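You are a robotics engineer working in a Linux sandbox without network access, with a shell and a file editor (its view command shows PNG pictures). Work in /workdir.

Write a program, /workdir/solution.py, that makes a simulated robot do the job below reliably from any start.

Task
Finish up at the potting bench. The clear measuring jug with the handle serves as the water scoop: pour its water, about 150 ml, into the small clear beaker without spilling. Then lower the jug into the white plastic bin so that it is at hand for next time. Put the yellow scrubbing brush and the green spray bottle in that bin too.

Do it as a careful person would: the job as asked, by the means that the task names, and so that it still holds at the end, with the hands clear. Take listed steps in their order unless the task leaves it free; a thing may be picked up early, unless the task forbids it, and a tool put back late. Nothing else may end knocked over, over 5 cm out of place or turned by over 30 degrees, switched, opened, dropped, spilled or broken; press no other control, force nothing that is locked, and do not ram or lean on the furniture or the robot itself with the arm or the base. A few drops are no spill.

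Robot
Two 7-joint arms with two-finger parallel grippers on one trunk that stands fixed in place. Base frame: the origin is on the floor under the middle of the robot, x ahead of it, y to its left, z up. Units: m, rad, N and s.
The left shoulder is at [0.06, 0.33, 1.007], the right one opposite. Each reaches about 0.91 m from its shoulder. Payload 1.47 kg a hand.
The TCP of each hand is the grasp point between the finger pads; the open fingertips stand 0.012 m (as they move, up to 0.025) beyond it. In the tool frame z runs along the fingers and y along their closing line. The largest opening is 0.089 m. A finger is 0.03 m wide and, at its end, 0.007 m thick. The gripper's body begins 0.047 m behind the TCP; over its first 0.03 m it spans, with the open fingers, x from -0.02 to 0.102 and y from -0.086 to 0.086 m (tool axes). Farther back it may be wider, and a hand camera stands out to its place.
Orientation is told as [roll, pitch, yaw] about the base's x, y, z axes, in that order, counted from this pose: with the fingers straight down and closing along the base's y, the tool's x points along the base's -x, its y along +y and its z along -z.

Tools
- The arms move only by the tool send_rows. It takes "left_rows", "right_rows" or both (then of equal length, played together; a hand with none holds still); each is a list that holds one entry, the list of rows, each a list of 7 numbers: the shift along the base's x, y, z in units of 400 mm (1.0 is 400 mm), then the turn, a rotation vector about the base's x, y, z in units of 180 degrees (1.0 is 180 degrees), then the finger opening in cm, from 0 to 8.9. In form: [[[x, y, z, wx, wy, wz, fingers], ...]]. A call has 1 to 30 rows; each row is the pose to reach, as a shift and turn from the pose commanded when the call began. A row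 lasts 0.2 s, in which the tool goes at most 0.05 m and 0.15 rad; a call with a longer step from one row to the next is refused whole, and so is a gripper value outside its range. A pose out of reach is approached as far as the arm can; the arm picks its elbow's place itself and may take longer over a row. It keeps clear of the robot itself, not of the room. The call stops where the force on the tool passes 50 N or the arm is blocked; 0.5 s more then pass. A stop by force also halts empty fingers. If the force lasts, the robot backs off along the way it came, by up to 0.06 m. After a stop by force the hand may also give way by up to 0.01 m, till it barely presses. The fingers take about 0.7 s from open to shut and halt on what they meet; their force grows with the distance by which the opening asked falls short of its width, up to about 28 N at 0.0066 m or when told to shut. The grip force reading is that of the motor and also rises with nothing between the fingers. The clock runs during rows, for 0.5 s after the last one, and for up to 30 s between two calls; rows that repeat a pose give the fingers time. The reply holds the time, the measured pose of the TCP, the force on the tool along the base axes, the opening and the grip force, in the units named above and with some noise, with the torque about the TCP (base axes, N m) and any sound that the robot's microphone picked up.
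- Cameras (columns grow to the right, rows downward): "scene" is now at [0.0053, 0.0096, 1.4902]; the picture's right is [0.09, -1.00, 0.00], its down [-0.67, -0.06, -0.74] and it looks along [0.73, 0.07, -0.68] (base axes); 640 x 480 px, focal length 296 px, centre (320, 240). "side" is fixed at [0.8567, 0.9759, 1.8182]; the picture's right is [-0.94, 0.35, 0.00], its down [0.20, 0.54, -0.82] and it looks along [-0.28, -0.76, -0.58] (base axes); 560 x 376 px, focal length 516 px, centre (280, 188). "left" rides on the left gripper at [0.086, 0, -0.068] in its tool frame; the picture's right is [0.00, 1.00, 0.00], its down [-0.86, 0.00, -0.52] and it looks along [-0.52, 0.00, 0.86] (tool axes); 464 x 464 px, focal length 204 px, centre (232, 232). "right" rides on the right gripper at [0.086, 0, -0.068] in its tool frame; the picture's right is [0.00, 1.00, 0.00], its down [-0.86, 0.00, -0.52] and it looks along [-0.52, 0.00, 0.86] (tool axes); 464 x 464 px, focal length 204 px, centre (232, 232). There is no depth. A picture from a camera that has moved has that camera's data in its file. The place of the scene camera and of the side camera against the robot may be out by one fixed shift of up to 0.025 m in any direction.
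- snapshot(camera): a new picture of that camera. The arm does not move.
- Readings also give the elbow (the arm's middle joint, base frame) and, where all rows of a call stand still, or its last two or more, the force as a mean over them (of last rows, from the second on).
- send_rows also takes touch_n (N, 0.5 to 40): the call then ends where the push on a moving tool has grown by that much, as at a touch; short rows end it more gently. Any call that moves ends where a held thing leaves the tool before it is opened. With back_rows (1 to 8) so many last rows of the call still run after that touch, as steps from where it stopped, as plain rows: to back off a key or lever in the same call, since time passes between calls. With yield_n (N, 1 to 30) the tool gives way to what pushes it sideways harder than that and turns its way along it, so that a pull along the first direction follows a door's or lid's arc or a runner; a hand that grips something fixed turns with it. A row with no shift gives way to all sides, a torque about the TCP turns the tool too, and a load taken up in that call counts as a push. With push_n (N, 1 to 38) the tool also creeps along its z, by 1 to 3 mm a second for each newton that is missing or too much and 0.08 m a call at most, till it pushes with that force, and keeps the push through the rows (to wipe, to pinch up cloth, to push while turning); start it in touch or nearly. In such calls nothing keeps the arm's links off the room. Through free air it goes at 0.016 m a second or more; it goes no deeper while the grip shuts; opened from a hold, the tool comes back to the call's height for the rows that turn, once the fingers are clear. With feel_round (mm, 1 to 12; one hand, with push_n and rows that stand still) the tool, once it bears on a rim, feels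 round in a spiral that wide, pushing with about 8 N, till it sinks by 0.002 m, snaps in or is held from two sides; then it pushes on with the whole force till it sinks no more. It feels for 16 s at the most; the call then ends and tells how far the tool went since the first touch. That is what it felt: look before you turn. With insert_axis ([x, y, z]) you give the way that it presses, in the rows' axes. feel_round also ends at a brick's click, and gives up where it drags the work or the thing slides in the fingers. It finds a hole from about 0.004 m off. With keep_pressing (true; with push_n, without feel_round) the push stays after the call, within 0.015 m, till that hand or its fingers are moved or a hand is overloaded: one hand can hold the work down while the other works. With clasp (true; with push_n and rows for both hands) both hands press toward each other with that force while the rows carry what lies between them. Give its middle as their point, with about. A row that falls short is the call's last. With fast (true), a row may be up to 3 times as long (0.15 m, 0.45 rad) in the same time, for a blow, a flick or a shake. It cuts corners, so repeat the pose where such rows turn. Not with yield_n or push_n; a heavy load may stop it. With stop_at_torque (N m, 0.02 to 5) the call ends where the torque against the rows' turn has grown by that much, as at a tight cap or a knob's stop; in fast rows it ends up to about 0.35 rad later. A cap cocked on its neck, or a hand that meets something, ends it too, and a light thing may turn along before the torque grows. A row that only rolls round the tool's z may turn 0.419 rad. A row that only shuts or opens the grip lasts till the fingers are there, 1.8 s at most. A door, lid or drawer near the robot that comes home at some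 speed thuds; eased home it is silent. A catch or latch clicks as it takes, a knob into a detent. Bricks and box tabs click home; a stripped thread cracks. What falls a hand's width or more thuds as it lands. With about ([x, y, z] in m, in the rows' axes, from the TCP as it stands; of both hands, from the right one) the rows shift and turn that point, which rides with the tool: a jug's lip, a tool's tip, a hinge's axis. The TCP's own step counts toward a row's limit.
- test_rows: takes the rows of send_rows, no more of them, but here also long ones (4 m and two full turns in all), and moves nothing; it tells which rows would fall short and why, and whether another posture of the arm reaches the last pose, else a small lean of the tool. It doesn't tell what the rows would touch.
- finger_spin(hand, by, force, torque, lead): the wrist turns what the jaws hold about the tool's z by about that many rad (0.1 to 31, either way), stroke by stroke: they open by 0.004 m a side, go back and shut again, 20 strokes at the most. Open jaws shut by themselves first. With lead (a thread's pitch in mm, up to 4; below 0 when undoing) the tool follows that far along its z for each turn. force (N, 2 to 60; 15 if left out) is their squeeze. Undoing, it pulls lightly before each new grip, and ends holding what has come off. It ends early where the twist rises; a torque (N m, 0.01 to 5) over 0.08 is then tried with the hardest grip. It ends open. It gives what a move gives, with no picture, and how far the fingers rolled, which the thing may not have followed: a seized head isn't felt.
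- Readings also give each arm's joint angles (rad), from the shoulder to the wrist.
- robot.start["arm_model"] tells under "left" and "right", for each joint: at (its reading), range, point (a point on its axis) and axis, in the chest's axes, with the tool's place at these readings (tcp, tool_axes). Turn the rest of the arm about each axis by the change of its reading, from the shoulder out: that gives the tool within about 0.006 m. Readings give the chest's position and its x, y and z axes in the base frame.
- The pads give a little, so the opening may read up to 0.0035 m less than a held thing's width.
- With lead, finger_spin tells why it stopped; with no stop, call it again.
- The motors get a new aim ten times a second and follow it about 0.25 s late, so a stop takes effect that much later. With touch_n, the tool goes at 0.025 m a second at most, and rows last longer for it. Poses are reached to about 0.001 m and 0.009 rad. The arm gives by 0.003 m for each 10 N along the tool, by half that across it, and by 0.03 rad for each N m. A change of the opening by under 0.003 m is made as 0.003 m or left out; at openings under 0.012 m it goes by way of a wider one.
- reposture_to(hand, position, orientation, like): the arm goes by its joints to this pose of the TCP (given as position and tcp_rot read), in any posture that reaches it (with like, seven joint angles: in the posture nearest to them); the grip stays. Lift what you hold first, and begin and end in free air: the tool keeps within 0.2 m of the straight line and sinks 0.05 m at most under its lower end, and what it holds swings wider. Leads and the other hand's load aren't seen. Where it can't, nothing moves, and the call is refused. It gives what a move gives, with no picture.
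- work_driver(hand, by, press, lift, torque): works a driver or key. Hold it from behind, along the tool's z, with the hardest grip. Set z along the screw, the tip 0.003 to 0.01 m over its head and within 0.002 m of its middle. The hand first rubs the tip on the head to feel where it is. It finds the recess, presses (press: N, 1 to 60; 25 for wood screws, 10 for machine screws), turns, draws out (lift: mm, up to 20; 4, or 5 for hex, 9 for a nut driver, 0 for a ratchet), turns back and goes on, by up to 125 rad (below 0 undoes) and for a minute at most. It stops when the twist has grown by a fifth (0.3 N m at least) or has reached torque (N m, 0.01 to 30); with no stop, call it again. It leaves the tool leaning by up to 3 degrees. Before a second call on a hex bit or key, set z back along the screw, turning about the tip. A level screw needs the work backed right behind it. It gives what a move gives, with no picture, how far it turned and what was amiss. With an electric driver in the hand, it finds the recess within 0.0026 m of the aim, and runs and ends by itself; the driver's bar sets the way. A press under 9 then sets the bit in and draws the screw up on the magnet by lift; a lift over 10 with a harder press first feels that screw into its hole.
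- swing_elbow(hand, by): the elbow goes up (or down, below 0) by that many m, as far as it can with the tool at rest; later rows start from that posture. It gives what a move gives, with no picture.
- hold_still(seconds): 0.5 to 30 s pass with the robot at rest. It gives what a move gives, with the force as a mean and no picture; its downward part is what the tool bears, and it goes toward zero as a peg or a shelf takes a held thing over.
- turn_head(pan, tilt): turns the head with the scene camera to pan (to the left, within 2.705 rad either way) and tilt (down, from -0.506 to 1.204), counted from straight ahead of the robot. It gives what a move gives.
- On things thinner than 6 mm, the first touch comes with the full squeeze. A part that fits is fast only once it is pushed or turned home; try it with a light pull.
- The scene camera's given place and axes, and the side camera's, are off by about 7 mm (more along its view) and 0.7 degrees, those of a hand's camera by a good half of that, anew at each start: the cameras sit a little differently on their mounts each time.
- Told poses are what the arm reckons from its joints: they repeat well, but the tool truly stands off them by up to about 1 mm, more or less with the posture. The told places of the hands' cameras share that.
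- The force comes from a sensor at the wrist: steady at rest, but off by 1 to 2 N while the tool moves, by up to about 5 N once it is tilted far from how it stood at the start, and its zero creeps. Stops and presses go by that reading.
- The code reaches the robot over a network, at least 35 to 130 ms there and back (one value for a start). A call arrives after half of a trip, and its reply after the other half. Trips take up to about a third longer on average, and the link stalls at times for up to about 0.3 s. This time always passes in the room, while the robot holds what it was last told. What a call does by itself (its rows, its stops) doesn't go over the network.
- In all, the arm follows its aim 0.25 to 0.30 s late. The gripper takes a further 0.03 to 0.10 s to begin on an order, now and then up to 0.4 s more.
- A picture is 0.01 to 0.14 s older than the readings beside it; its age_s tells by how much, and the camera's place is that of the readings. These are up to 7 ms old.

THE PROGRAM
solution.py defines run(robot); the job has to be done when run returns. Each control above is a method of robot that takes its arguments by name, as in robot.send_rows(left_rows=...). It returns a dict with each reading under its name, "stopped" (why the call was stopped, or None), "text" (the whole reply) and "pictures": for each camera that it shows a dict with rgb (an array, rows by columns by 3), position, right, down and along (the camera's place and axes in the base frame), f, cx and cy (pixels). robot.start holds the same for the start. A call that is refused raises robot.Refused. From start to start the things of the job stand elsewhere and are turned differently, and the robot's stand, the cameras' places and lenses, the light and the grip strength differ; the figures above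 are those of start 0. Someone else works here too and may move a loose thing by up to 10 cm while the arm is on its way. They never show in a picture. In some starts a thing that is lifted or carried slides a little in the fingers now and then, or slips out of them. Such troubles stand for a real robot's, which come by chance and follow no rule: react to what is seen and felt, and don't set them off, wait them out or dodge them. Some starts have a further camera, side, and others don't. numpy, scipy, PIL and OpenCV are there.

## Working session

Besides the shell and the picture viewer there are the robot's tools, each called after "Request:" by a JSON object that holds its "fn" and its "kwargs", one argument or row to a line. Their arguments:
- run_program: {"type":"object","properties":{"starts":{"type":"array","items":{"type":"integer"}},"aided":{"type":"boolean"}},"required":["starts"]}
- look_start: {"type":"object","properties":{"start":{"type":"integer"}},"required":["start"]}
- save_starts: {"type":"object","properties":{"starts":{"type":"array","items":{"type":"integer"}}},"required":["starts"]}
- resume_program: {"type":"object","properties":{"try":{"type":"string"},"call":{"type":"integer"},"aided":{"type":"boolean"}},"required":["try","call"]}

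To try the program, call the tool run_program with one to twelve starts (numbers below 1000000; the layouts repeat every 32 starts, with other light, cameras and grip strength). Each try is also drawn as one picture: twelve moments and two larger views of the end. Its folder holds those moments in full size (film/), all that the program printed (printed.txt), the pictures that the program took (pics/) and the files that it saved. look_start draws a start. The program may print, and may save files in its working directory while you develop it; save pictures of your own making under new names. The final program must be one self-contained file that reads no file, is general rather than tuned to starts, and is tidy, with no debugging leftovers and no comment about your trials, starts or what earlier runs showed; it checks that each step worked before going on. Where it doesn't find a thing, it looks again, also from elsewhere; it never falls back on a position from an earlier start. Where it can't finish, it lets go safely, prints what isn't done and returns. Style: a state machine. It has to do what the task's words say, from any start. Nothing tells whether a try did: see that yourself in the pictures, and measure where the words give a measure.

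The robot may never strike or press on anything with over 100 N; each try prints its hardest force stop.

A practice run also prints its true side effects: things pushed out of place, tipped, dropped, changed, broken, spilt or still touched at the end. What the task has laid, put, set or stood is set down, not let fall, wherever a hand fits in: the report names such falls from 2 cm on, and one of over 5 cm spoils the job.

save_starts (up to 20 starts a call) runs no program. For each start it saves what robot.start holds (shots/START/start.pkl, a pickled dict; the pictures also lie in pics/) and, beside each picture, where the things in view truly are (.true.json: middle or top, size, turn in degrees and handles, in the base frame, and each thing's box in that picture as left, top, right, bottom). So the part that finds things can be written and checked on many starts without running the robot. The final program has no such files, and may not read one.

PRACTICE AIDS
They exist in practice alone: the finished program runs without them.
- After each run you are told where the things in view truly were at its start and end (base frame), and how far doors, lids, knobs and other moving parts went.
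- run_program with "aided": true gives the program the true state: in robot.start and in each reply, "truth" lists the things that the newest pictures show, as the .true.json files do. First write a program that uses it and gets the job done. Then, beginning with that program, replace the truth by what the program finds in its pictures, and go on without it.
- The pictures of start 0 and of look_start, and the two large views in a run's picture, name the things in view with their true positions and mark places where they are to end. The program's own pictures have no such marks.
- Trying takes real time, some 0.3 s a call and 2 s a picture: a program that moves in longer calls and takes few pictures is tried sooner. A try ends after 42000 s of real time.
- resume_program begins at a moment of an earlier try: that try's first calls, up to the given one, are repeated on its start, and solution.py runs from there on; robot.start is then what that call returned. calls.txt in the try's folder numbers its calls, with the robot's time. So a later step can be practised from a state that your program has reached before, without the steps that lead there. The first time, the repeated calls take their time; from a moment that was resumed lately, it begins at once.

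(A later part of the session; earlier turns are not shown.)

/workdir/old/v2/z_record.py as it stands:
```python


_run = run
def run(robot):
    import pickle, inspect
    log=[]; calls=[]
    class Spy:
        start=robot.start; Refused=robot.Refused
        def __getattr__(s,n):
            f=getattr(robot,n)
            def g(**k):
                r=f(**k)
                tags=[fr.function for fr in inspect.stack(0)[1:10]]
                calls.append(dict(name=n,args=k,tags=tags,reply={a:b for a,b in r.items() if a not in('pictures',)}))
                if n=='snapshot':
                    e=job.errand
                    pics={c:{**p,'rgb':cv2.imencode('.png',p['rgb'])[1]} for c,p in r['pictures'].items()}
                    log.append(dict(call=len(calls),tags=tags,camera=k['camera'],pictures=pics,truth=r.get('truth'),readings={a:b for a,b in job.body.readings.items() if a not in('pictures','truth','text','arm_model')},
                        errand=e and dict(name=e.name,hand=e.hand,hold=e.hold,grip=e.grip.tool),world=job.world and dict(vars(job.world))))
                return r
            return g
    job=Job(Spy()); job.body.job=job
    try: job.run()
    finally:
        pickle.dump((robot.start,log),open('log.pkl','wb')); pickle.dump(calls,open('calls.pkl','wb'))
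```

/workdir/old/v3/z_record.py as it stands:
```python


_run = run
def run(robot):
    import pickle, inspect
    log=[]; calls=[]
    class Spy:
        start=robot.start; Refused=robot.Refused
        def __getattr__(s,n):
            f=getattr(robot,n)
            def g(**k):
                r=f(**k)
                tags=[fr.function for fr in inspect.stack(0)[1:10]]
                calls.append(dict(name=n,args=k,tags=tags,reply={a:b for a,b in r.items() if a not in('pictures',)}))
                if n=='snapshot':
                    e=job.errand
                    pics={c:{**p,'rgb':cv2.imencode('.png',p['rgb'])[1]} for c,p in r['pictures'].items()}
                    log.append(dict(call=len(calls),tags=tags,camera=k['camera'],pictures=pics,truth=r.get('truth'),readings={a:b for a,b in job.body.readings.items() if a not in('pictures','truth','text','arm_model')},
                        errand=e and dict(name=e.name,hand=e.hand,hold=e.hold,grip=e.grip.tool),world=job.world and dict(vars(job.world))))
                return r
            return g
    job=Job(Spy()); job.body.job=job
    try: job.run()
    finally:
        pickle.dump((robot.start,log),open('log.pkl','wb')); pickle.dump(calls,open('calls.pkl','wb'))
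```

```bash
cd /workdir && ls && cat build.sh && wc -l src/*.py && ls runs
```

```text
__pycache__
after.py
an.py
an1.py
an2.py
base.py
build.sh
c1.py
c2.py
c3.py
c4.py
c5.py
col.py
dv.py
e1.py
e2.py
e3.py
e4.py
e5.py
e6.py
fake.py
g1.py
g2.py
h1.py
h2.py
h3.py
hv.py
ld.py
mk_hold.py
mont.py
offline.py
old
op1.py
op2.py
op3.py
op4.py
p_pour.py
pics
probe2.py
probe_head.py
q1.py
q2.py
q3.py
q4.py
q5.py
rect.py
runs
rv.py
seq.py
shots
solution.py
src
start0
sub.py
summ.py
t1.py
t2.py
t3.py
tj.py
trace.py
v
v3.py
watch.py
#!/bin/bash
cd /workdir/src
case $1 in
 aided) cat a_geometry.py b_arm.py c_plan.py d_eyes_aided.py e_body.py f_job.py z_record.py > ../solution.py;;
 record) cat a_geometry.py b_arm.py c_plan.py e_body.py d_eyes.py f_job.py z_record.py > ../solution.py;;
 *) cat a_geometry.py b_arm.py c_plan.py e_body.py d_eyes.py f_job.py > ../solution.py;;
esac
python3 -m py_compile ../solution.py && wc -l ../solution.py
  316 src/a_geometry.py
  112 src/b_arm.py
  361 src/c_plan.py
  510 src/d_eyes.py
   36 src/d_eyes_aided.py
  103 src/e_body.py
  489 src/f_job.py
   37 src/z_record.py
 1964 total
003_start7
004_start18
005_start17
006_start24
007_start15
008_start24
009_start0
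009_start18
010_start0
011_start33
011_start34
011_start35
011_start36
011_start37
011_start38
011_start39
011_start40
011_start42
011_start43
011_start50
011_start60
012_start38
012_start39
012_start43
013_start38
014_start0
014_start10
015_start1
015_start11
015_start17
015_start2
015_start3
015_start31
015_start4
015_start5
015_start6
015_start7
015_start8
015_start9
```

```bash
cd /workdir && cat src/f_job.py
```

```text
# ---------------------------------------------------------------- the job

STOW_ORDER = ("jug", "brush", "bottle")
MOST_STEPS, MOST_GRIPS = 160, 7       # in all, and of one thing
PARKED = (0.30, 0.58, 1.28, -0.55, 0.9)
LOOKOUTS = [(0.33, 0.30, 1.29, -0.25, 0.85), (0.50, 0.22, 1.27, -0.2, 0.8), (0.45, 0.48, 1.26, -0.7, 0.85),
            (0.35, 0.48, 1.29, 0.2, 0.6)]
# The pour: the tilts to pass in degrees, the turn of one row in rad, and whether to check the aim first.
POUR_STEPS = [((30, 45), 0.05, True), ((52, 62), 0.025, True), ((75,), 0.008, True), ((78, 88), 0.0085, False),
              ((100,), 0.02, False)]
LEAST_WATER, LEAST_WEIGHT = 0.6, 0.5      # N
LONGEST_SLIDE = 0.011                     # in the fingers; after more, the grip is no longer trusted
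UP = np.array([0.0, 0.0, 1.0])


def other(hand):
    return HANDS[hand == "left"]


@dataclass
class Pour:
    beaker: np.ndarray     # the pose that the lip is aimed at
    heading: float
    extra: float
    load: float            # on the hand, before the jug is tipped


@dataclass
class Errand:
    """What one hand is doing with one thing."""
    name: str
    hand: str
    grip: Grip
    hover: np.ndarray             # the posture from which it comes
    spot: np.ndarray = None       # where on the bench to set it down, if it is only taken for a better grip
    hold: np.ndarray = None       # the tool's pose in the thing's frame, while it is held
    seen: np.ndarray = None       # the same, as the hand's camera sees it
    pour: Pour = None             # while it is over the beaker
    goal: np.ndarray = None       # the thing's pose where it is being set down
    over: np.ndarray = None       # the tool's pose high over that, once it has started down

    @property
    def label(self):
        return SHAPES[self.name].label

    @property
    def has_slid(self):
        return length((self.hold - self.grip.tool)[:3, 3]) > LONGEST_SLIDE


class Job:
    """The state machine. Each state is a method that does one step, checks it, and returns the next state.

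    begin > survey > choose > approach > take > (bring_to_beaker > pour > tip_back >) bring > set_down > survey ...
    A state that raises Trouble is followed by recover.
    """

    def __init__(self, robot):
        self.body = Body(robot)
        self.eyes = Eyes(self.body)
        self.parked = {hand: arm.posture_at(*PARKED) for hand, arm in self.body.arms.items()}
        self.lookout = {hand: arm.posture_at(*LOOKOUTS[0]) for hand, arm in self.body.arms.items()}
        self.grips = {"pour": pouring_grips(), "jug": jug_grips(), "brush": brush_grips(), "bottle": bottle_grips()}
        self.grips_taken = dict.fromkeys(STOW_ORDER, 0)
        self.world = None
        self.errand = None
        self.blocked_spots = []
        self.times_emptied, self.water_out = 0, 0.0
        self.stowed = set()
        self.given_up = {}        # the reason for each thing, or for "water"

    def run(self):
        state = self.begin
        for _ in range(MOST_STEPS):
            try:
                state = state()
            except Trouble as trouble:
                print(f"Trouble in {state.__name__}: {trouble}.")
                state = self.recover
            if state is None:
                break
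        self.let_go()
        self.report()

    # ---- what is left to do

    @property
    def poured(self):
        return self.times_emptied > 0 and self.water_out > LEAST_WATER

    def must_pour(self, name):
        return name == "jug" and not self.poured and "water" not in self.given_up

    def left_to_stow(self):
        return [name for name in STOW_ORDER if name not in self.stowed and name not in self.given_up]

    def report(self):
        undone = [] if self.poured else [("water", "the water is not poured into the beaker")]
        undone += [(name, f"the {SHAPES[name].label} is not in the bin") for name in STOW_ORDER
                   if name not in self.stowed]
        for key, text in undone:
            print(f"Not done: {text} ({self.given_up.get(key, 'the job was broken off')}).")
        if not undone:
            print("Done: the water is in the beaker; the jug, the brush and the spray bottle are in the bin.")

    # ---- seeing

    def note(self, name, pose):
        """Enters a thing's pose in the map. What is in the bin goes along when the bin is moved."""
        if name == "bin" and name in self.world.things:
            before = self.world.things[name]
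            pose = pose @ turn_z(np.pi * (np.cos(yaw_of(pose) - yaw_of(before)) < 0))
            if has_moved(before, pose, 0.012, rad(4)):
                for inside in self.stowed:
                    self.world = self.world.moved(inside, pose @ invert(before) @ self.world.things[inside])
        self.world = self.world.moved(name, pose)

    def find(self, name, views):
        """Finds a thing: near its last place, or else anywhere. Returns whether it shows."""
        finder = Finder(name, views, self.world)
        pose = finder.around(self.world.things[name]) if name in self.world.things else None
        if pose is None:
            pose = finder.anywhere(may_lie=self.grips_taken.get(name, 0) > 0)
        if pose is not None:
            self.note(name, pose)
        return pose is not None

    def follow_up(self, name, views):
        """Measures a thing near its last place. Returns whether it shows there."""
        pose = Finder(name, views, self.world).around(self.world.things[name])
        if pose is not None:
            self.note(name, pose)
        return pose is not None

    def confirm(self, name, views, planned, distance, angle):
        """Measures a thing anew, and checks that the plan made for it still holds."""
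        if not self.follow_up(name, views):
            raise Trouble(f"the {SHAPES[name].label} does not show where it was")
        if has_moved(planned, self.world.things[name], distance, angle):
            raise Trouble(f"the {SHAPES[name].label} has been moved")

    def holds_something(self):
        return self.errand is not None and self.errand.hold is not None and self.body.width(self.errand.hand) > 0.002

    def check_hold(self):
        """Checks that the thing is still in the fingers, and measures how it sits there. Returns the hand's view."""
        errand, tool = self.errand, self.body.tool(self.errand.hand)
        if not self.holds_something():
            raise Trouble(f"the {errand.label} is no longer in the fingers")
        views = self.eyes.look(errand.hand)
        finder = Finder(errand.name, views, self.world)
        if errand.seen is None:
            errand.seen = finder.as_seen(tool, errand.hold)
        else:
            errand.hold, errand.seen = np.array([errand.hold, errand.seen]) @ invert(finder.slide(tool, errand.seen))
        self.note(errand.name, tool @ invert(errand.hold))
        return views

    def look_all_round(self):
        """Checks the hold, and returns the views of all cameras."""
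        return self.check_hold() + self.eyes.look(other(self.errand.hand), "scene")

    # ---- planning

    def planner(self, hand, name=None, world=None, other_joints=None):
        rest = self.parked[other(hand)] if other_joints is None else other_joints
        return Planner(self.body.arms[hand], world or self.world, self.body.arms[other(hand)].solids(rest), name)

    def held_plans(self):
        errand = self.errand
        return Plans(cost=np.zeros(1), choice=np.zeros(1, int), joints=self.body.joints(errand.hand)[None],
                     grip=errand.hold[None], way_out=errand.grip.way_out[None])

    def ways_on(self, name, hand, world):
        """The grips, and the ways in which this hand can do all that is next for the thing."""
        planner = self.planner(hand, name, world)
        if self.must_pour(name):
            return self.grips["pour"], planner.pours(planner.takes(self.grips["pour"], self.lookout[hand]))
        return self.grips[name], planner.stows(planner.takes(self.grips[name], self.lookout[hand], 8))

    def sparing(self, name, ways, world, count=12):
        """The cost and the way to stow a thing that is the cheapest together with stowing the later ones."""
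        later = self.left_to_stow()[self.left_to_stow().index(name) + 1:]
        for spot in self.blocked_spots:
            ways.cost = ways.cost + 15 * (length((ways.goal - spot)[:, :2, 3]) < 0.03)
        ways, best = ways.best(count, cell_of(ways.goal, 0.04)), (np.inf, None)
        for k, cost in enumerate(ways.cost):
            if cost + USUAL_COST * len(later) < best[0]:
                cost += self.cost_to_stow(later[0], world.moved(name, ways.goal[k])) if later else 0
                best = min(best, (cost, ways[k:k + 1]), key=lambda option: option[0])
        return best

    def cost_to_stow(self, name, world):
        """Of this thing, with the hand on its side, and of those after it."""
        hand = HANDS[int(world.things[name][1, 3] < 0)]
        planner = self.planner(hand, name, world)
        takes = planner.takes(self.grips[name], self.lookout[hand], 8)
        ways = planner.stows(takes)
        if len(ways):
            return self.sparing(name, ways, world, 3)[0]
        return 30.0 if len(takes) else 60.0

    def way_to_regrip(self, name, plans_of):
        """The cost, the hand and the way to set the thing down on the bench so that a hand can go on with it."""
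        options = []
        for hand, taker in itertools.product(plans_of, HANDS):
            handy = (0.48, 0.13 * self.body.arms[taker].outward)
            ways = self.planner(hand, name).shifts(plans_of[hand], handy)
            if len(ways):
                ways = ways.best(8, np.round(yaw_of(ways.goal) / rad(60)))
                options += [(ways.cost[k] + 0.5 * k, hand, taker, ways[k:k + 1]) for k in range(len(ways))]
        best = (np.inf, None, None)
        for cost, hand, taker, way in sorted(options, key=lambda option: option[0]):
            if cost + 4 > best[0]:
                break
            onward = self.ways_on(name, taker, self.world.moved(name, way.goal[0]))[1]
            if len(onward) and cost + onward.cost.min() < best[0]:
                best = (cost + onward.cost.min(), hand, way)
        return best

    def errands_for(self, name):
        """The (cost, errand) of each hand that can deal with the thing, and of a detour if those are poor."""
        options = []
        for hand in HANDS:
            grips, ways = self.ways_on(name, hand, self.world)
            if len(ways):
                cost = ways.cost.min()
                way = (ways if self.must_pour(name) else self.sparing(name, ways, self.world)[1])[0]
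                options.append((cost, Errand(name, hand, grips[way.choice], way.hover)))
        if all(cost > REGRIP_COST + 6 for cost, _ in options):
            takes = {hand: self.planner(hand, name).takes(self.grips[name], self.lookout[hand], 10) for hand in HANDS}
            cost, hand, way = self.way_to_regrip(name, takes)
            if way is not None:
                way = way[0]
                options.append((cost + 4, Errand(name, hand, self.grips[name][way.choice], way.hover, way.goal)))
        return options

    # ---- moving

    def draw_back(self, hand, direction):
        """Takes an empty hand away: in this direction, or else straight up or back, as far as there is room."""
        tool = self.body.tool(hand)
        steps = [far * way for far in (HOVER, CLOSE_BY) for way in (direction, UP, -tool[:3, 2])]
        targets = shift(*np.transpose(steps)) @ tool
        plans = Plans(cost=np.zeros(1), joints=self.body.joints(hand)[None]).branch(target=targets)
        plans = self.planner(hand, self.errand and self.errand.name).play(plans, targets[:, None])
        self.body.follow(hand, [plans.target[0] if len(plans) else shift(*0.04 * direction) @ tool], pace=0.015)

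    def open_and_leave(self):
        errand = self.errand
        self.body.set_fingers(errand.hand, errand.grip.opening)
        errand.hold = None
        thing = self.body.tool(errand.hand) @ invert(errand.grip.tool)
        self.draw_back(errand.hand, thing[:3, :3] @ errand.grip.way_out)

    def swing_to(self, hand, joints):
        """Takes an empty hand to a posture, by a clear way."""
        for _ in range(3):
            now = self.body.joints(hand)
            if np.abs(now - joints).max() < 0.15:
                return
            if self.world is None:
                way = [joints]
            else:
                way = self.planner(hand, other_joints=self.body.joints(other(hand))).swings(now, joints[None])[0]
            if way is not None:
                for posture in way:
                    self.body.swing(hand, posture)
                return
            self.draw_back(hand, UP)
        raise Trouble(f"the {hand} arm has no clear way")

    def go_to_lookout(self, lookout):
        """Raises both hands high over the bench, where their cameras see all of it."""
        for hand in sorted(HANDS, key=lambda hand: -self.body.tool(hand)[0, 3]):
            if np.abs(self.body.joints(hand) - self.lookout[hand]).max() > 0.8:
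                self.swing_to(hand, self.parked[hand])
        for hand, arm in self.body.arms.items():
            self.body.follow(hand, [arm.pose_at(*lookout)], pace=0.045)

    def tip(self, degrees, twist):
        errand, pour = self.errand, self.errand.pour
        route = pouring_pose(pour.beaker, pour.heading, pour.extra, rad(degrees)) @ errand.hold
        self.body.follow(errand.hand, route, pace=0.012, twist=twist)

    def carry_on(self):
        """The state that goes on with what is held. Water is only poured from a sound grip."""
        errand = self.errand
        if self.must_pour(errand.name) and errand.spot is None and not errand.has_slid:
            return self.bring_to_beaker
        return self.bring

    def let_go(self):
        """Leaves nothing in the hands, and the hands clear."""
        with suppress(Trouble):
            if self.holds_something():
                self.body.lower_until_borne(self.errand.hand, 0.3)
            if self.errand:
                self.open_and_leave()

    # ---- states

    def begin(self):
        self.body.call("turn_head", pan=0.0, tilt=0.72)
        return self.survey

    def survey(self):
        """Finds all that is still needed. What does not show is looked for from the other lookouts."""
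        self.errand = None
        missing = ["bin", *self.left_to_stow()] + ["beaker"] * self.must_pour("jug")
        for lookout in LOOKOUTS:
            self.go_to_lookout(lookout)
            views = self.eyes.look()
            self.world = self.world or self.eyes.get_bearings(views)
            missing = [name for name in missing if not self.find(name, views)]
            if not missing:
                break
        if self.poured:
            self.follow_up("beaker", views)
        for name in missing:
            affected = {"bin": ("water", *STOW_ORDER), "beaker": ("water", "jug"), "jug": ("water", "jug")}
            for key in affected.get(name, (name,)):
                self.given_up[key] = f"the {SHAPES[name].label} was not found"
        return self.choose

    def choose(self):
        """Picks the next thing, the hand and the grip."""
        if not self.left_to_stow():
            return None
        name = self.left_to_stow()[0]
        if self.must_pour(name) and has_fallen(self.world.things[name]):
            self.given_up["water"] = "the jug fell over"
        options = self.errands_for(name) if self.grips_taken[name] < MOST_GRIPS else []
        if options:
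            self.errand = min(options, key=lambda option: option[0])[1]
            return self.approach
        if self.world.in_bin(name):
            self.stowed.add(name)
        else:
            self.given_up[name] = "no hand could take it there"
        return self.choose

    def approach(self):
        """Brings the open hand close, and measures the thing at each stop until two looks agree."""
        errand, body = self.errand, self.body
        planned = self.world.things[errand.name]
        self.swing_to(other(errand.hand), self.parked[other(errand.hand)])
        body.set_fingers(errand.hand, errand.grip.opening)
        self.swing_to(errand.hand, errand.hover)
        distance = HOVER
        for _ in range(6):
            before = self.world.things[errand.name]
            self.confirm(errand.name, self.eyes.look(errand.hand), planned, 0.025, rad(15))
            now = self.world.things[errand.name]
            if distance == CLOSE_BY and not has_moved(before, now, 0.006, rad(6)):
                return self.take
            distance = CLOSE_BY
            body.follow(errand.hand, [now @ errand.grip.backed_off(distance)], pace=0.02)
        errand.grip.cost += 3
        raise Trouble(f"the {errand.label} does not show steadily")

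    def take(self):
        """Grips and lifts the thing. If it does not hang as it should, it is put back for another try."""
        errand, body = self.errand, self.body
        pose = self.world.things[errand.name]
        self.grips_taken[errand.name] += 1
        errand.grip.cost += 3      # taken back if the grip works
        body.follow(errand.hand, [pose @ errand.grip.backed_off(CLOSE_BY), pose @ errand.grip.tool], pace=0.005,
                    touch_n=4)
        empty = body.load(errand.hand)
        if abs(body.set_fingers(errand.hand, 0.0) - errand.grip.width) > 0.006:
            raise Trouble(f"the fingers did not close on the {errand.label} as they should")
        errand.hold = errand.grip.tool
        errand.grip.cost -= 3
        self.check_hold()
        body.follow(errand.hand, [shift(z=0.025) @ body.tool(errand.hand)], pace=0.008)
        weight = body.load(errand.hand) - empty
        self.check_hold()
        if weight < LEAST_WEIGHT or errand.has_slid:
            errand.goal = errand.spot = pose
            return self.set_down
        return self.carry_on()

    def bring_to_beaker(self):
        errand, body = self.errand, self.body
        pours = self.planner(errand.hand, "jug").pours(self.held_plans())
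        if not len(pours):
            return self.bring
        body.follow(errand.hand, pours.route[0], pace=0.02, twist=0.08)
        errand.pour = Pour(self.world.things["beaker"], pours.heading[0], pours.extra[0], body.load(errand.hand))
        return self.pour

    def pour(self):
        """Tips the jug slowly about its lip. Until the water runs, the grip and the beaker are measured anew."""
        errand = self.errand
        planned = errand.pour.beaker
        for degrees, twist, check in POUR_STEPS:
            if check:
                self.confirm("beaker", self.check_hold(), planned, 0.02, np.inf)
                errand.pour.beaker = self.world.things["beaker"]
                if errand.has_slid:
                    raise Trouble("the jug has slid in the fingers")
            self.tip(degrees, twist)
        self.body.call("hold_still", seconds=1.5)
        self.times_emptied += 1
        return self.tip_back

    def tip_back(self):
        """Rights the jug, and weighs how much water has left it."""
        errand, body = self.errand, self.body
        tilt = np.degrees(tilt_of(body.tool(errand.hand) @ invert(errand.hold)))
        self.tip([degrees for degrees in (78, 62, 45) if degrees < tilt - 3] + [20], 0.08)
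        self.water_out += errand.pour.load - body.load(errand.hand)
        errand.pour = None
        if self.times_emptied > 1 and not self.poured:
            self.given_up["water"] = "none came out of the jug"
        if self.must_pour("jug"):
            self.find("beaker", self.look_all_round())
        else:
            self.check_hold()
        return self.carry_on()

    def bring(self):
        """Carries the thing to just over its spot: in the bin, or on the bench if it needs a new grip."""
        errand, body = self.errand, self.body
        planner, planned, ways = self.planner(errand.hand, errand.name), self.world.things["bin"], []
        if errand.spot is not None:
            ways = planner.sets_down(self.held_plans(), errand.spot[None], [0.0], OVER_BENCH, (0.0,))
        elif not self.must_pour(errand.name):
            ways = planner.stows(self.held_plans())
            ways = self.sparing(errand.name, ways, self.world)[1] if len(ways) else ways
        if not len(ways):
            ways = self.way_to_regrip(errand.name, {errand.hand: self.held_plans()})[2]
        if ways is None:
            ways = planner.shifts(self.held_plans(), body.tool(errand.hand)[:2, 3])
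        if not len(ways):
            self.let_go()
            return self.survey
        errand.goal, hold = ways.goal[0], errand.hold
        body.follow(errand.hand, ways.route[0, :4], pace=0.025)
        self.confirm("bin", self.look_all_round(), planned, 0.012, rad(4))
        if has_moved(hold, errand.hold, 0.004, rad(2)):
            return self.bring
        errand.over = body.tool(errand.hand)
        body.follow(errand.hand, [shift(z=LAST_DROP) @ errand.goal @ errand.hold], pace=0.005, touch_n=4)
        return self.set_down

    def set_down(self):
        """Lowers the thing until it stands, lets go, and looks where it is."""
        errand = self.errand
        self.body.lower_until_borne(errand.hand, LAST_DROP + 0.025)
        if not self.holds_something():
            raise Trouble(f"the {errand.label} is no longer in the fingers")
        self.note(errand.name, errand.goal)
        self.open_and_leave()
        views = self.eyes.look(errand.hand)
        if errand.name == "jug" and self.world.in_bin("jug"):
            self.note("jug", Finder("jug", views, self.world, JUG_IN_BIN).near(errand.goal))
        elif not self.follow_up(errand.name, views):
            return self.survey
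        if errand.spot is None and self.world.in_bin(errand.name):
            self.stowed.add(errand.name)
        return self.survey

    def recover(self):
        """Goes on with what is still held, after a new look. Else takes the hand away and starts afresh."""
        errand = self.errand
        self.body.call("hold_still", seconds=1.0)
        if self.holds_something():
            if errand.pour:
                return self.tip_back
            if errand.over is not None:
                way_back, errand.over = errand.over, None
                self.blocked_spots.append(errand.goal)
                self.body.follow(errand.hand, [way_back], pace=0.01)
            views = self.look_all_round()
            for name in self.world.things.keys() - self.stowed - {errand.name}:
                self.follow_up(name, views)
            return self.carry_on()
        if errand:
            if errand.hold is not None:
                self.world = self.world.without(errand.name)
            with suppress(Trouble):
                self.open_and_leave()
        return self.survey


def run(robot):
    Job(robot).run()
```

```bash
cd /workdir && ./build.sh record && cat src/z_record.py
```

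```text
1928 ../solution.py


_run = run
def run(robot):
    import pickle, inspect, time
    log=[]; calls=[]; fits=[]
    def state():
        e=job.errand
        return dict(errand=e and dict(name=e.name,hand=e.hand,hold=e.hold,grip=e.grip.tool,seen=e.seen,goal=e.goal),world=job.world and dict(vars(job.world)))
    class Spy:
        start=robot.start; Refused=robot.Refused
        def __getattr__(s,n):
            f=getattr(robot,n)
            def g(**k):
                tags=[fr.function for fr in inspect.stack(0)[1:10]]; t0=time.time()
                try: r=f(**k)
                except robot.Refused as why:
                    print('refused',len(calls),n,str(why)[:90]); raise
                calls.append(dict(name=n,args=k,tags=tags,reply={a:b for a,b in r.items() if a not in('pictures',)},wall=(t0,time.time()),**state()))
                if n=='snapshot':
                    pics={c:{**p,'rgb':cv2.imencode('.png',p['rgb'])[1]} for c,p in r['pictures'].items()}
                    log.append(dict(call=len(calls),tags=tags,camera=k['camera'],pictures=pics,truth=r.get('truth'),readings={a:b for a,b in job.body.readings.items() if a not in('pictures','truth','text','arm_model')},
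                        cams=job.world and {c:dict(vars(v)) for c,v in job.eyes.cameras.items()},**state()))
                return r
            return g
    shows,slide=Finder.shows,Finder.slide
    def shows2(s,pose):
        if inspect.stack(0)[1].function!='slide': fits.append(dict(call=len(calls),kind=inspect.stack(0)[1].function,name=s.name,pose=pose,q=s.quality(pose),views=len(s.sights)))
        return shows(s,pose)
    def slide2(s,tool,seen):
        D=slide(s,tool,seen)
        fits.append(dict(call=len(calls),kind='hold',name=s.name,pose=tool@D@invert(job.errand.hold),slide=D,q=s.quality(tool@D@invert(seen)),views=len(s.sights))); return D
    Finder.shows,Finder.slide=shows2,slide2
    job=Job(Spy())
    try: job.run()
    finally:
        pickle.dump((robot.start,log),open('log.pkl','wb')); pickle.dump(calls,open('calls.pkl','wb')); pickle.dump(fits,open('fits.pkl','wb'))
```

Request:
{"fn": "run_program", "kwargs": {
  "starts": [4,31,30,12,13,14,15,16,18,19,20,21],
  "aided": true
}}

```text
start 4: the program ran to its end; ended at 229 s after 125 calls; force stops 0; side effects: none; picture: runs/016_start4/film.png
truly, at the start (base frame, m): measuring jug middle [0.639, 0.121, 0.972], turned 47.0 degrees; lab beaker middle [0.444, -0.063, 0.947], turned 108.0 degrees; linen basket middle [0.76, -0.194, 0.95], turned -89.0 degrees; bench brush middle [0.474, -0.213, 0.942], turned -80.0 degrees; plant mister middle [0.794, 0.369, 1.012], turned 50.0 degrees
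truly, at the end (base frame, m): measuring jug middle [0.679, -0.168, 0.976], turned 121.0 degrees; lab beaker middle [0.444, -0.063, 0.947], turned 108.0 degrees; linen basket middle [0.76, -0.194, 0.95], turned -89.0 degrees; bench brush middle [0.845, -0.273, 0.946], turned 1.0 degrees; plant mister middle [0.765, -0.103, 1.016], turned 35.0 degrees
truly, parts that move: plant mister trigger turns from 0 (shut) to 20 (open) degrees: -0 at the start, -0 to -0 on the way, -0 at the end
Done: the water is in the beaker; the jug, the brush and the spray bottle are in the bin.

start 31: the program ran to its end; ended at 217 s after 105 calls; force stops 0; side effects: bench brush on the floor; picture: runs/016_start31/film.png
truly, at the start (base frame, m): measuring jug middle [0.425, 0.175, 0.972], turned -25.0 degrees; lab beaker middle [0.45, -0.043, 0.947], turned 46.0 degrees; linen basket middle [0.698, -0.1, 0.95], turned -90.0 degrees; bench brush middle [0.415, -0.204, 0.942], turned -170.0 degrees; plant mister middle [0.855, 0.155, 1.012], turned -68.0 degrees
truly, at the end (base frame, m): measuring jug middle [0.639, -0.054, 0.976], turned 149.0 degrees; lab beaker middle [0.45, -0.043, 0.947], turned 46.0 degrees; linen basket middle [0.698, -0.1, 0.95], turned -90.0 degrees; bench brush middle [0.167, -0.242, 0.026], turned -143.0 degrees; plant mister middle [0.855, 0.155, 1.012], turned -68.0 degrees
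truly, parts that move: plant mister trigger turns from 0 (shut) to 20 (open) degrees: -0 at the start, -0 to -0 on the way, -0 at the end
Trouble in bring: the right hand was stopped: stopped in row 6 (right hand): the held thing left the tool; the commanded pose is now the measured one.
Not done: the brush is not in the bin (the brush was not found).
Not done: the spray bottle is not in the bin (no hand could take it there).

start 30: the program ran to its end; ended at 280 s after 124 calls; force stops 0; side effects: none; picture: runs/016_start30/film.png
truly, at the start (base frame, m): measuring jug middle [0.558, 0.236, 0.972], turned 40.0 degrees; lab beaker middle [0.386, 0.025, 0.947], turned 124.0 degrees; linen basket middle [0.729, -0.104, 0.95], turned -76.0 degrees; bench brush middle [0.551, -0.407, 0.942], turned -108.0 degrees; plant mister middle [0.891, 0.312, 1.012], turned 20.0 degrees
truly, at the end (base frame, m): measuring jug middle [0.634, -0.083, 0.976], turned 135.0 degrees; lab beaker middle [0.386, 0.025, 0.947], turned 124.0 degrees; linen basket middle [0.729, -0.104, 0.95], turned -76.0 degrees; bench brush middle [0.808, -0.15, 0.946], turned -136.0 degrees; plant mister middle [0.815, -0.015, 1.016], turned -16.0 degrees
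truly, parts that move: plant mister trigger turns from 0 (shut) to 20 (open) degrees: -0 at the start, -0 to -0 on the way, -0 at the end
Done: the water is in the beaker; the jug, the brush and the spray bottle are in the bin.

start 12: the program ran to its end; ended at 256 s after 128 calls; force stops 0; side effects: none; picture: runs/016_start12/film.png
truly, at the start (base frame, m): measuring jug middle [0.449, 0.365, 0.972], turned -116.0 degrees; lab beaker middle [0.407, -0.083, 0.947], turned 23.0 degrees; linen basket middle [0.722, -0.293, 0.95], turned 64.0 degrees; bench brush middle [0.391, -0.26, 0.942], turned -106.0 degrees; plant mister middle [0.654, 0.239, 1.012], turned -70.0 degrees; plant mister trigger middle [0.644, 0.268, 1.08], turned to -0.0 degrees (shut 0.0, open 20.0)
truly, at the end (base frame, m): measuring jug middle [0.614, -0.283, 0.976], turned 96.0 degrees; lab beaker middle [0.407, -0.083, 0.947], turned 23.0 degrees; linen basket middle [0.722, -0.293, 0.95], turned 64.0 degrees; bench brush middle [0.803, -0.297, 0.946], turned -145.0 degrees; plant mister middle [0.805, -0.4, 1.016], turned -115.0 degrees
truly, parts that move: plant mister trigger turns from 0 (shut) to 20 (open) degrees: -0 at the start, -0 to -0 on the way, -0 at the end
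Done: the water is in the beaker; the jug, the brush and the spray bottle are in the bin.

start 13: the program ran to its end; ended at 1110 s after 641 calls; force stops 0; side effects: none; picture: runs/016_start13/film.png
truly, at the start (base frame, m): measuring jug middle [0.429, 0.185, 0.972], turned -171.0 degrees; lab beaker middle [0.382, 0.053, 0.947], turned 80.0 degrees; linen basket middle [0.698, -0.072, 0.95], turned 92.0 degrees; bench brush middle [0.408, -0.329, 0.942], turned -175.0 degrees; plant mister middle [0.599, 0.173, 1.012], turned -33.0 degrees; plant mister trigger middle [0.573, 0.189, 1.08], turned to -0.0 degrees (shut 0.0, open 20.0)
truly, at the end (base frame, m): measuring jug middle [0.637, -0.021, 0.976], turned 150.0 degrees; lab beaker middle [0.382, 0.053, 0.947], turned 80.0 degrees; linen basket middle [0.698, -0.072, 0.95], turned 92.0 degrees; bench brush middle [0.641, -0.152, 0.946], turned -149.0 degrees; plant mister middle [0.772, 0.012, 1.016], turned -28.0 degrees
truly, parts that move: plant mister trigger turns from 0 (shut) to 20 (open) degrees: -0 at the start, -0 to -0 on the way, -0 at the end
Trouble in approach: the spray bottle does not show where it was.
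Trouble in approach: the spray bottle does not show where it was.
Trouble in approach: the spray bottle does not show where it was.
Trouble in approach: the spray bottle does not show where it was.
Trouble in approach: the spray bottle does not show where it was.
Trouble in approach: the spray bottle does not show where it was.
Trouble in approach: the spray bottle does not show where it was.
Trouble in approach: the spray bottle does not show where it was.
Trouble in approach: the spray bottle does not show where it was.
Trouble in approach: the spray bottle does not show where it was.
Trouble in approach: the spray bottle does not show where it was.
Trouble in approach: the spray bottle does not show where it was.
Trouble in approach: the spray bottle does not show where it was.
Trouble in approach: the spray bottle does not show where it was.
Trouble in approach: the spray bottle does not show where it was.
Trouble in approach: the spray bottle does not show where it was.
Trouble in approach: the spray bottle does not show where it was.
Trouble in approach: the spray bottle does not show where it was.
Trouble in approach: the spray bottle does not show where it was.
Trouble in approach: the spray bottle does not show where it was.
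Trouble in approach: the spray bottle does not show where it was.
Trouble in approach: the spray bottle does not show where it was.
Trouble in approach: the spray bottle does not show where it was.
Trouble in approach: the spray bottle does not show where it was.
Trouble in approach: the spray bottle does not show where it was.
Trouble in approach: the spray bottle does not show where it was.
Trouble in approach: the spray bottle does not show where it was.
Trouble in approach: the spray bottle does not show where it was.
Trouble in approach: the spray bottle does not show where it was.
Trouble in approach: the spray bottle does not show where it was.
Trouble in approach: the spray bottle does not show where it was.
Trouble in approach: the spray bottle does not show where it was.
Trouble in approach: the spray bottle does not show where it was.
Trouble in approach: the spray bottle does not show where it was.
Not done: the spray bottle is not in the bin (the job was broken off).

start 14: the program ran to its end; ended at 239 s after 126 calls; force stops 0; side effects: none; picture: runs/016_start14/film.png
truly, at the start (base frame, m): measuring jug middle [0.473, 0.249, 0.972], turned -148.0 degrees; lab beaker middle [0.42, 0.073, 0.947], turned 29.0 degrees; linen basket middle [0.716, -0.147, 0.95], turned -164.0 degrees; bench brush middle [0.394, -0.24, 0.942], turned 106.0 degrees; plant mister middle [0.68, 0.379, 1.012], turned 73.0 degrees
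truly, at the end (base frame, m): measuring jug middle [0.673, -0.087, 0.976], turned 166.0 degrees; lab beaker middle [0.42, 0.073, 0.947], turned 29.0 degrees; linen basket middle [0.716, -0.147, 0.95], turned -164.0 degrees; bench brush middle [0.704, -0.251, 0.946], turned 166.0 degrees; plant mister middle [0.779, -0.02, 1.016], turned 77.0 degrees
truly, parts that move: plant mister trigger turns from 0 (shut) to 20 (open) degrees: -0 at the start, -0 to -0 on the way, -0 at the end
Done: the water is in the beaker; the jug, the brush and the spray bottle are in the bin.

start 15: the program ran to its end; ended at 327 s after 176 calls; force stops 0; side effects: none; picture: runs/016_start15/film.png
truly, at the start (base frame, m): measuring jug middle [0.414, 0.153, 0.972], turned -106.0 degrees; lab beaker middle [0.62, 0.176, 0.947], turned 156.0 degrees; linen basket middle [0.739, -0.063, 0.95], turned 92.0 degrees; bench brush middle [0.478, -0.437, 0.942], turned 33.0 degrees; plant mister middle [0.856, 0.36, 1.012], turned 7.0 degrees
truly, at the end (base frame, m): measuring jug middle [0.663, 0.005, 0.976], turned 152.0 degrees; lab beaker middle [0.62, 0.176, 0.947], turned 156.0 degrees; linen basket middle [0.739, -0.063, 0.95], turned 92.0 degrees; bench brush middle [0.68, -0.129, 0.946], turned 32.0 degrees; plant mister middle [0.813, -0.14, 1.016], turned -32.0 degrees
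truly, parts that move: plant mister trigger turns from 0 (shut) to 20 (open) degrees: -0 at the start, -0 to -0 on the way, -0 at the end
Trouble in approach: the brush has been moved.
Done: the water is in the beaker; the jug, the brush and the spray bottle are in the bin.

start 16: the program ran to its end; ended at 223 s after 118 calls; force stops 0; side effects: none; picture: runs/016_start16/film.png
truly, at the start (base frame, m): measuring jug middle [0.445, 0.275, 0.972], turned 68.0 degrees; lab beaker middle [0.405, -0.068, 0.947], turned 40.0 degrees; linen basket middle [0.734, -0.18, 0.95], turned -75.0 degrees; bench brush middle [0.398, -0.276, 0.942], turned 94.0 degrees; plant mister middle [0.705, 0.287, 1.012], turned -12.0 degrees; plant mister trigger middle [0.675, 0.293, 1.08], turned to -0.0 degrees (shut 0.0, open 20.0)
truly, at the end (base frame, m): measuring jug middle [0.651, -0.162, 0.976], turned 146.0 degrees; lab beaker middle [0.405, -0.068, 0.947], turned 40.0 degrees; linen basket middle [0.734, -0.18, 0.95], turned -75.0 degrees; bench brush middle [0.828, -0.223, 0.946], turned -165.0 degrees; plant mister middle [0.727, 0.335, 0.922], turned -30.0 degrees
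truly, parts that move: plant mister trigger turns from 0 (shut) to 20 (open) degrees: -0 at the start, -0 to -0 on the way, -0 at the end
Trouble in bring: the left hand was stopped: stopped in row 15 (left hand): the held thing left the tool; the commanded pose is now the measured one.
Not done: the spray bottle is not in the bin (no hand could take it there).

start 18: the program ran to its end; ended at 232 s after 125 calls; force stops 0; side effects: none; picture: runs/016_start18/film.png
truly, at the start (base frame, m): measuring jug middle [0.55, 0.173, 0.972], turned 121.0 degrees; lab beaker middle [0.407, -0.198, 0.947], turned 178.0 degrees; linen basket middle [0.74, -0.115, 0.95], turned 84.0 degrees; bench brush middle [0.451, -0.386, 0.942], turned 146.0 degrees; plant mister middle [0.877, 0.29, 1.012], turned 90.0 degrees
truly, at the end (base frame, m): measuring jug middle [0.737, -0.077, 0.976], turned 108.0 degrees; lab beaker middle [0.407, -0.198, 0.947], turned 178.0 degrees; linen basket middle [0.74, -0.115, 0.95], turned 84.0 degrees; bench brush middle [0.655, -0.187, 0.946], turned 174.0 degrees; plant mister middle [0.635, -0.031, 1.016], turned 56.0 degrees; plant mister trigger middle [0.618, -0.056, 1.084], turned to -0.0 degrees (shut 0.0, open 20.0)
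truly, parts that move: plant mister trigger turns from 0 (shut) to 20 (open) degrees: -0 at the start, -0 to -0 on the way, -0 at the end
Done: the water is in the beaker; the jug, the brush and the spray bottle are in the bin.

start 19: the program ran to its end; ended at 260 s after 128 calls; force stops 0; side effects: none; picture: runs/016_start19/film.png
truly, at the start (base frame, m): measuring jug middle [0.449, 0.356, 0.972], turned -87.0 degrees; lab beaker middle [0.48, 0.165, 0.947], turned 56.0 degrees; linen basket middle [0.713, 0.064, 0.95], turned 175.0 degrees; bench brush middle [0.448, -0.376, 0.942], turned -32.0 degrees; plant mister middle [0.694, 0.384, 1.012], turned -44.0 degrees
truly, at the end (base frame, m): measuring jug middle [0.688, 0.151, 0.976], turned 146.0 degrees; lab beaker middle [0.48, 0.165, 0.947], turned 56.0 degrees; linen basket middle [0.713, 0.064, 0.95], turned 175.0 degrees; bench brush middle [0.658, -0.006, 0.946], turned 25.0 degrees; plant mister middle [0.779, -0.027, 1.016], turned -96.0 degrees
truly, parts that move: plant mister trigger turns from 0 (shut) to 20 (open) degrees: -0 at the start, -0 to -0 on the way, -0 at the end
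Done: the water is in the beaker; the jug, the brush and the spray bottle are in the bin.

start 20: the program ran to its end; ended at 243 s after 128 calls; force stops 0; side effects: none; picture: runs/016_start20/film.png
truly, at the start (base frame, m): measuring jug middle [0.517, 0.294, 0.972], turned 114.0 degrees; lab beaker middle [0.343, 0.016, 0.947], turned -87.0 degrees; linen basket middle [0.628, -0.074, 0.95], turned -169.0 degrees; bench brush middle [0.488, -0.418, 0.942], turned 82.0 degrees; plant mister middle [0.807, 0.329, 1.012], turned 36.0 degrees
truly, at the end (base frame, m): measuring jug middle [0.572, -0.036, 0.976], turned 103.0 degrees; lab beaker middle [0.343, 0.016, 0.947], turned -87.0 degrees; linen basket middle [0.628, -0.074, 0.95], turned -169.0 degrees; bench brush middle [0.704, -0.122, 0.946], turned 70.0 degrees; plant mister middle [0.662, 0.048, 1.016], turned 15.0 degrees; plant mister trigger middle [0.632, 0.04, 1.084], turned to -0.0 degrees (shut 0.0, open 20.0)
truly, parts that move: plant mister trigger turns from 0 (shut) to 20 (open) degrees: -0 at the start, -0 to -0 on the way, -0 at the end
Done: the water is in the beaker; the jug, the brush and the spray bottle are in the bin.

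start 21: the program ran to its end; ended at 385 s after 236 calls; force stops 0; side effects: none; picture: runs/016_start21/film.png
truly, at the start (base frame, m): measuring jug middle [0.497, 0.352, 0.972], turned -126.0 degrees; lab beaker middle [0.652, 0.149, 0.947], turned -118.0 degrees; linen basket middle [0.767, -0.106, 0.95], turned 96.0 degrees; bench brush middle [0.521, -0.321, 0.942], turned 87.0 degrees; plant mister middle [0.853, 0.341, 1.012], turned -176.0 degrees
truly, at the end (base frame, m): measuring jug middle [0.689, -0.094, 0.976], turned 120.0 degrees; lab beaker middle [0.652, 0.149, 0.947], turned -118.0 degrees; linen basket middle [0.767, -0.106, 0.95], turned 96.0 degrees; bench brush middle [0.853, -0.165, 0.946], turned -145.0 degrees; plant mister middle [0.816, -0.027, 1.016], turned 156.0 degrees
truly, parts that move: plant mister trigger turns from 0 (shut) to 20 (open) degrees: -0 at the start, -0 to -0 on the way, -0 at the end
Trouble in set_down: nothing took the load off the right hand.
Done: the water is in the beaker; the jug, the brush and the spray bottle are in the bin.
```

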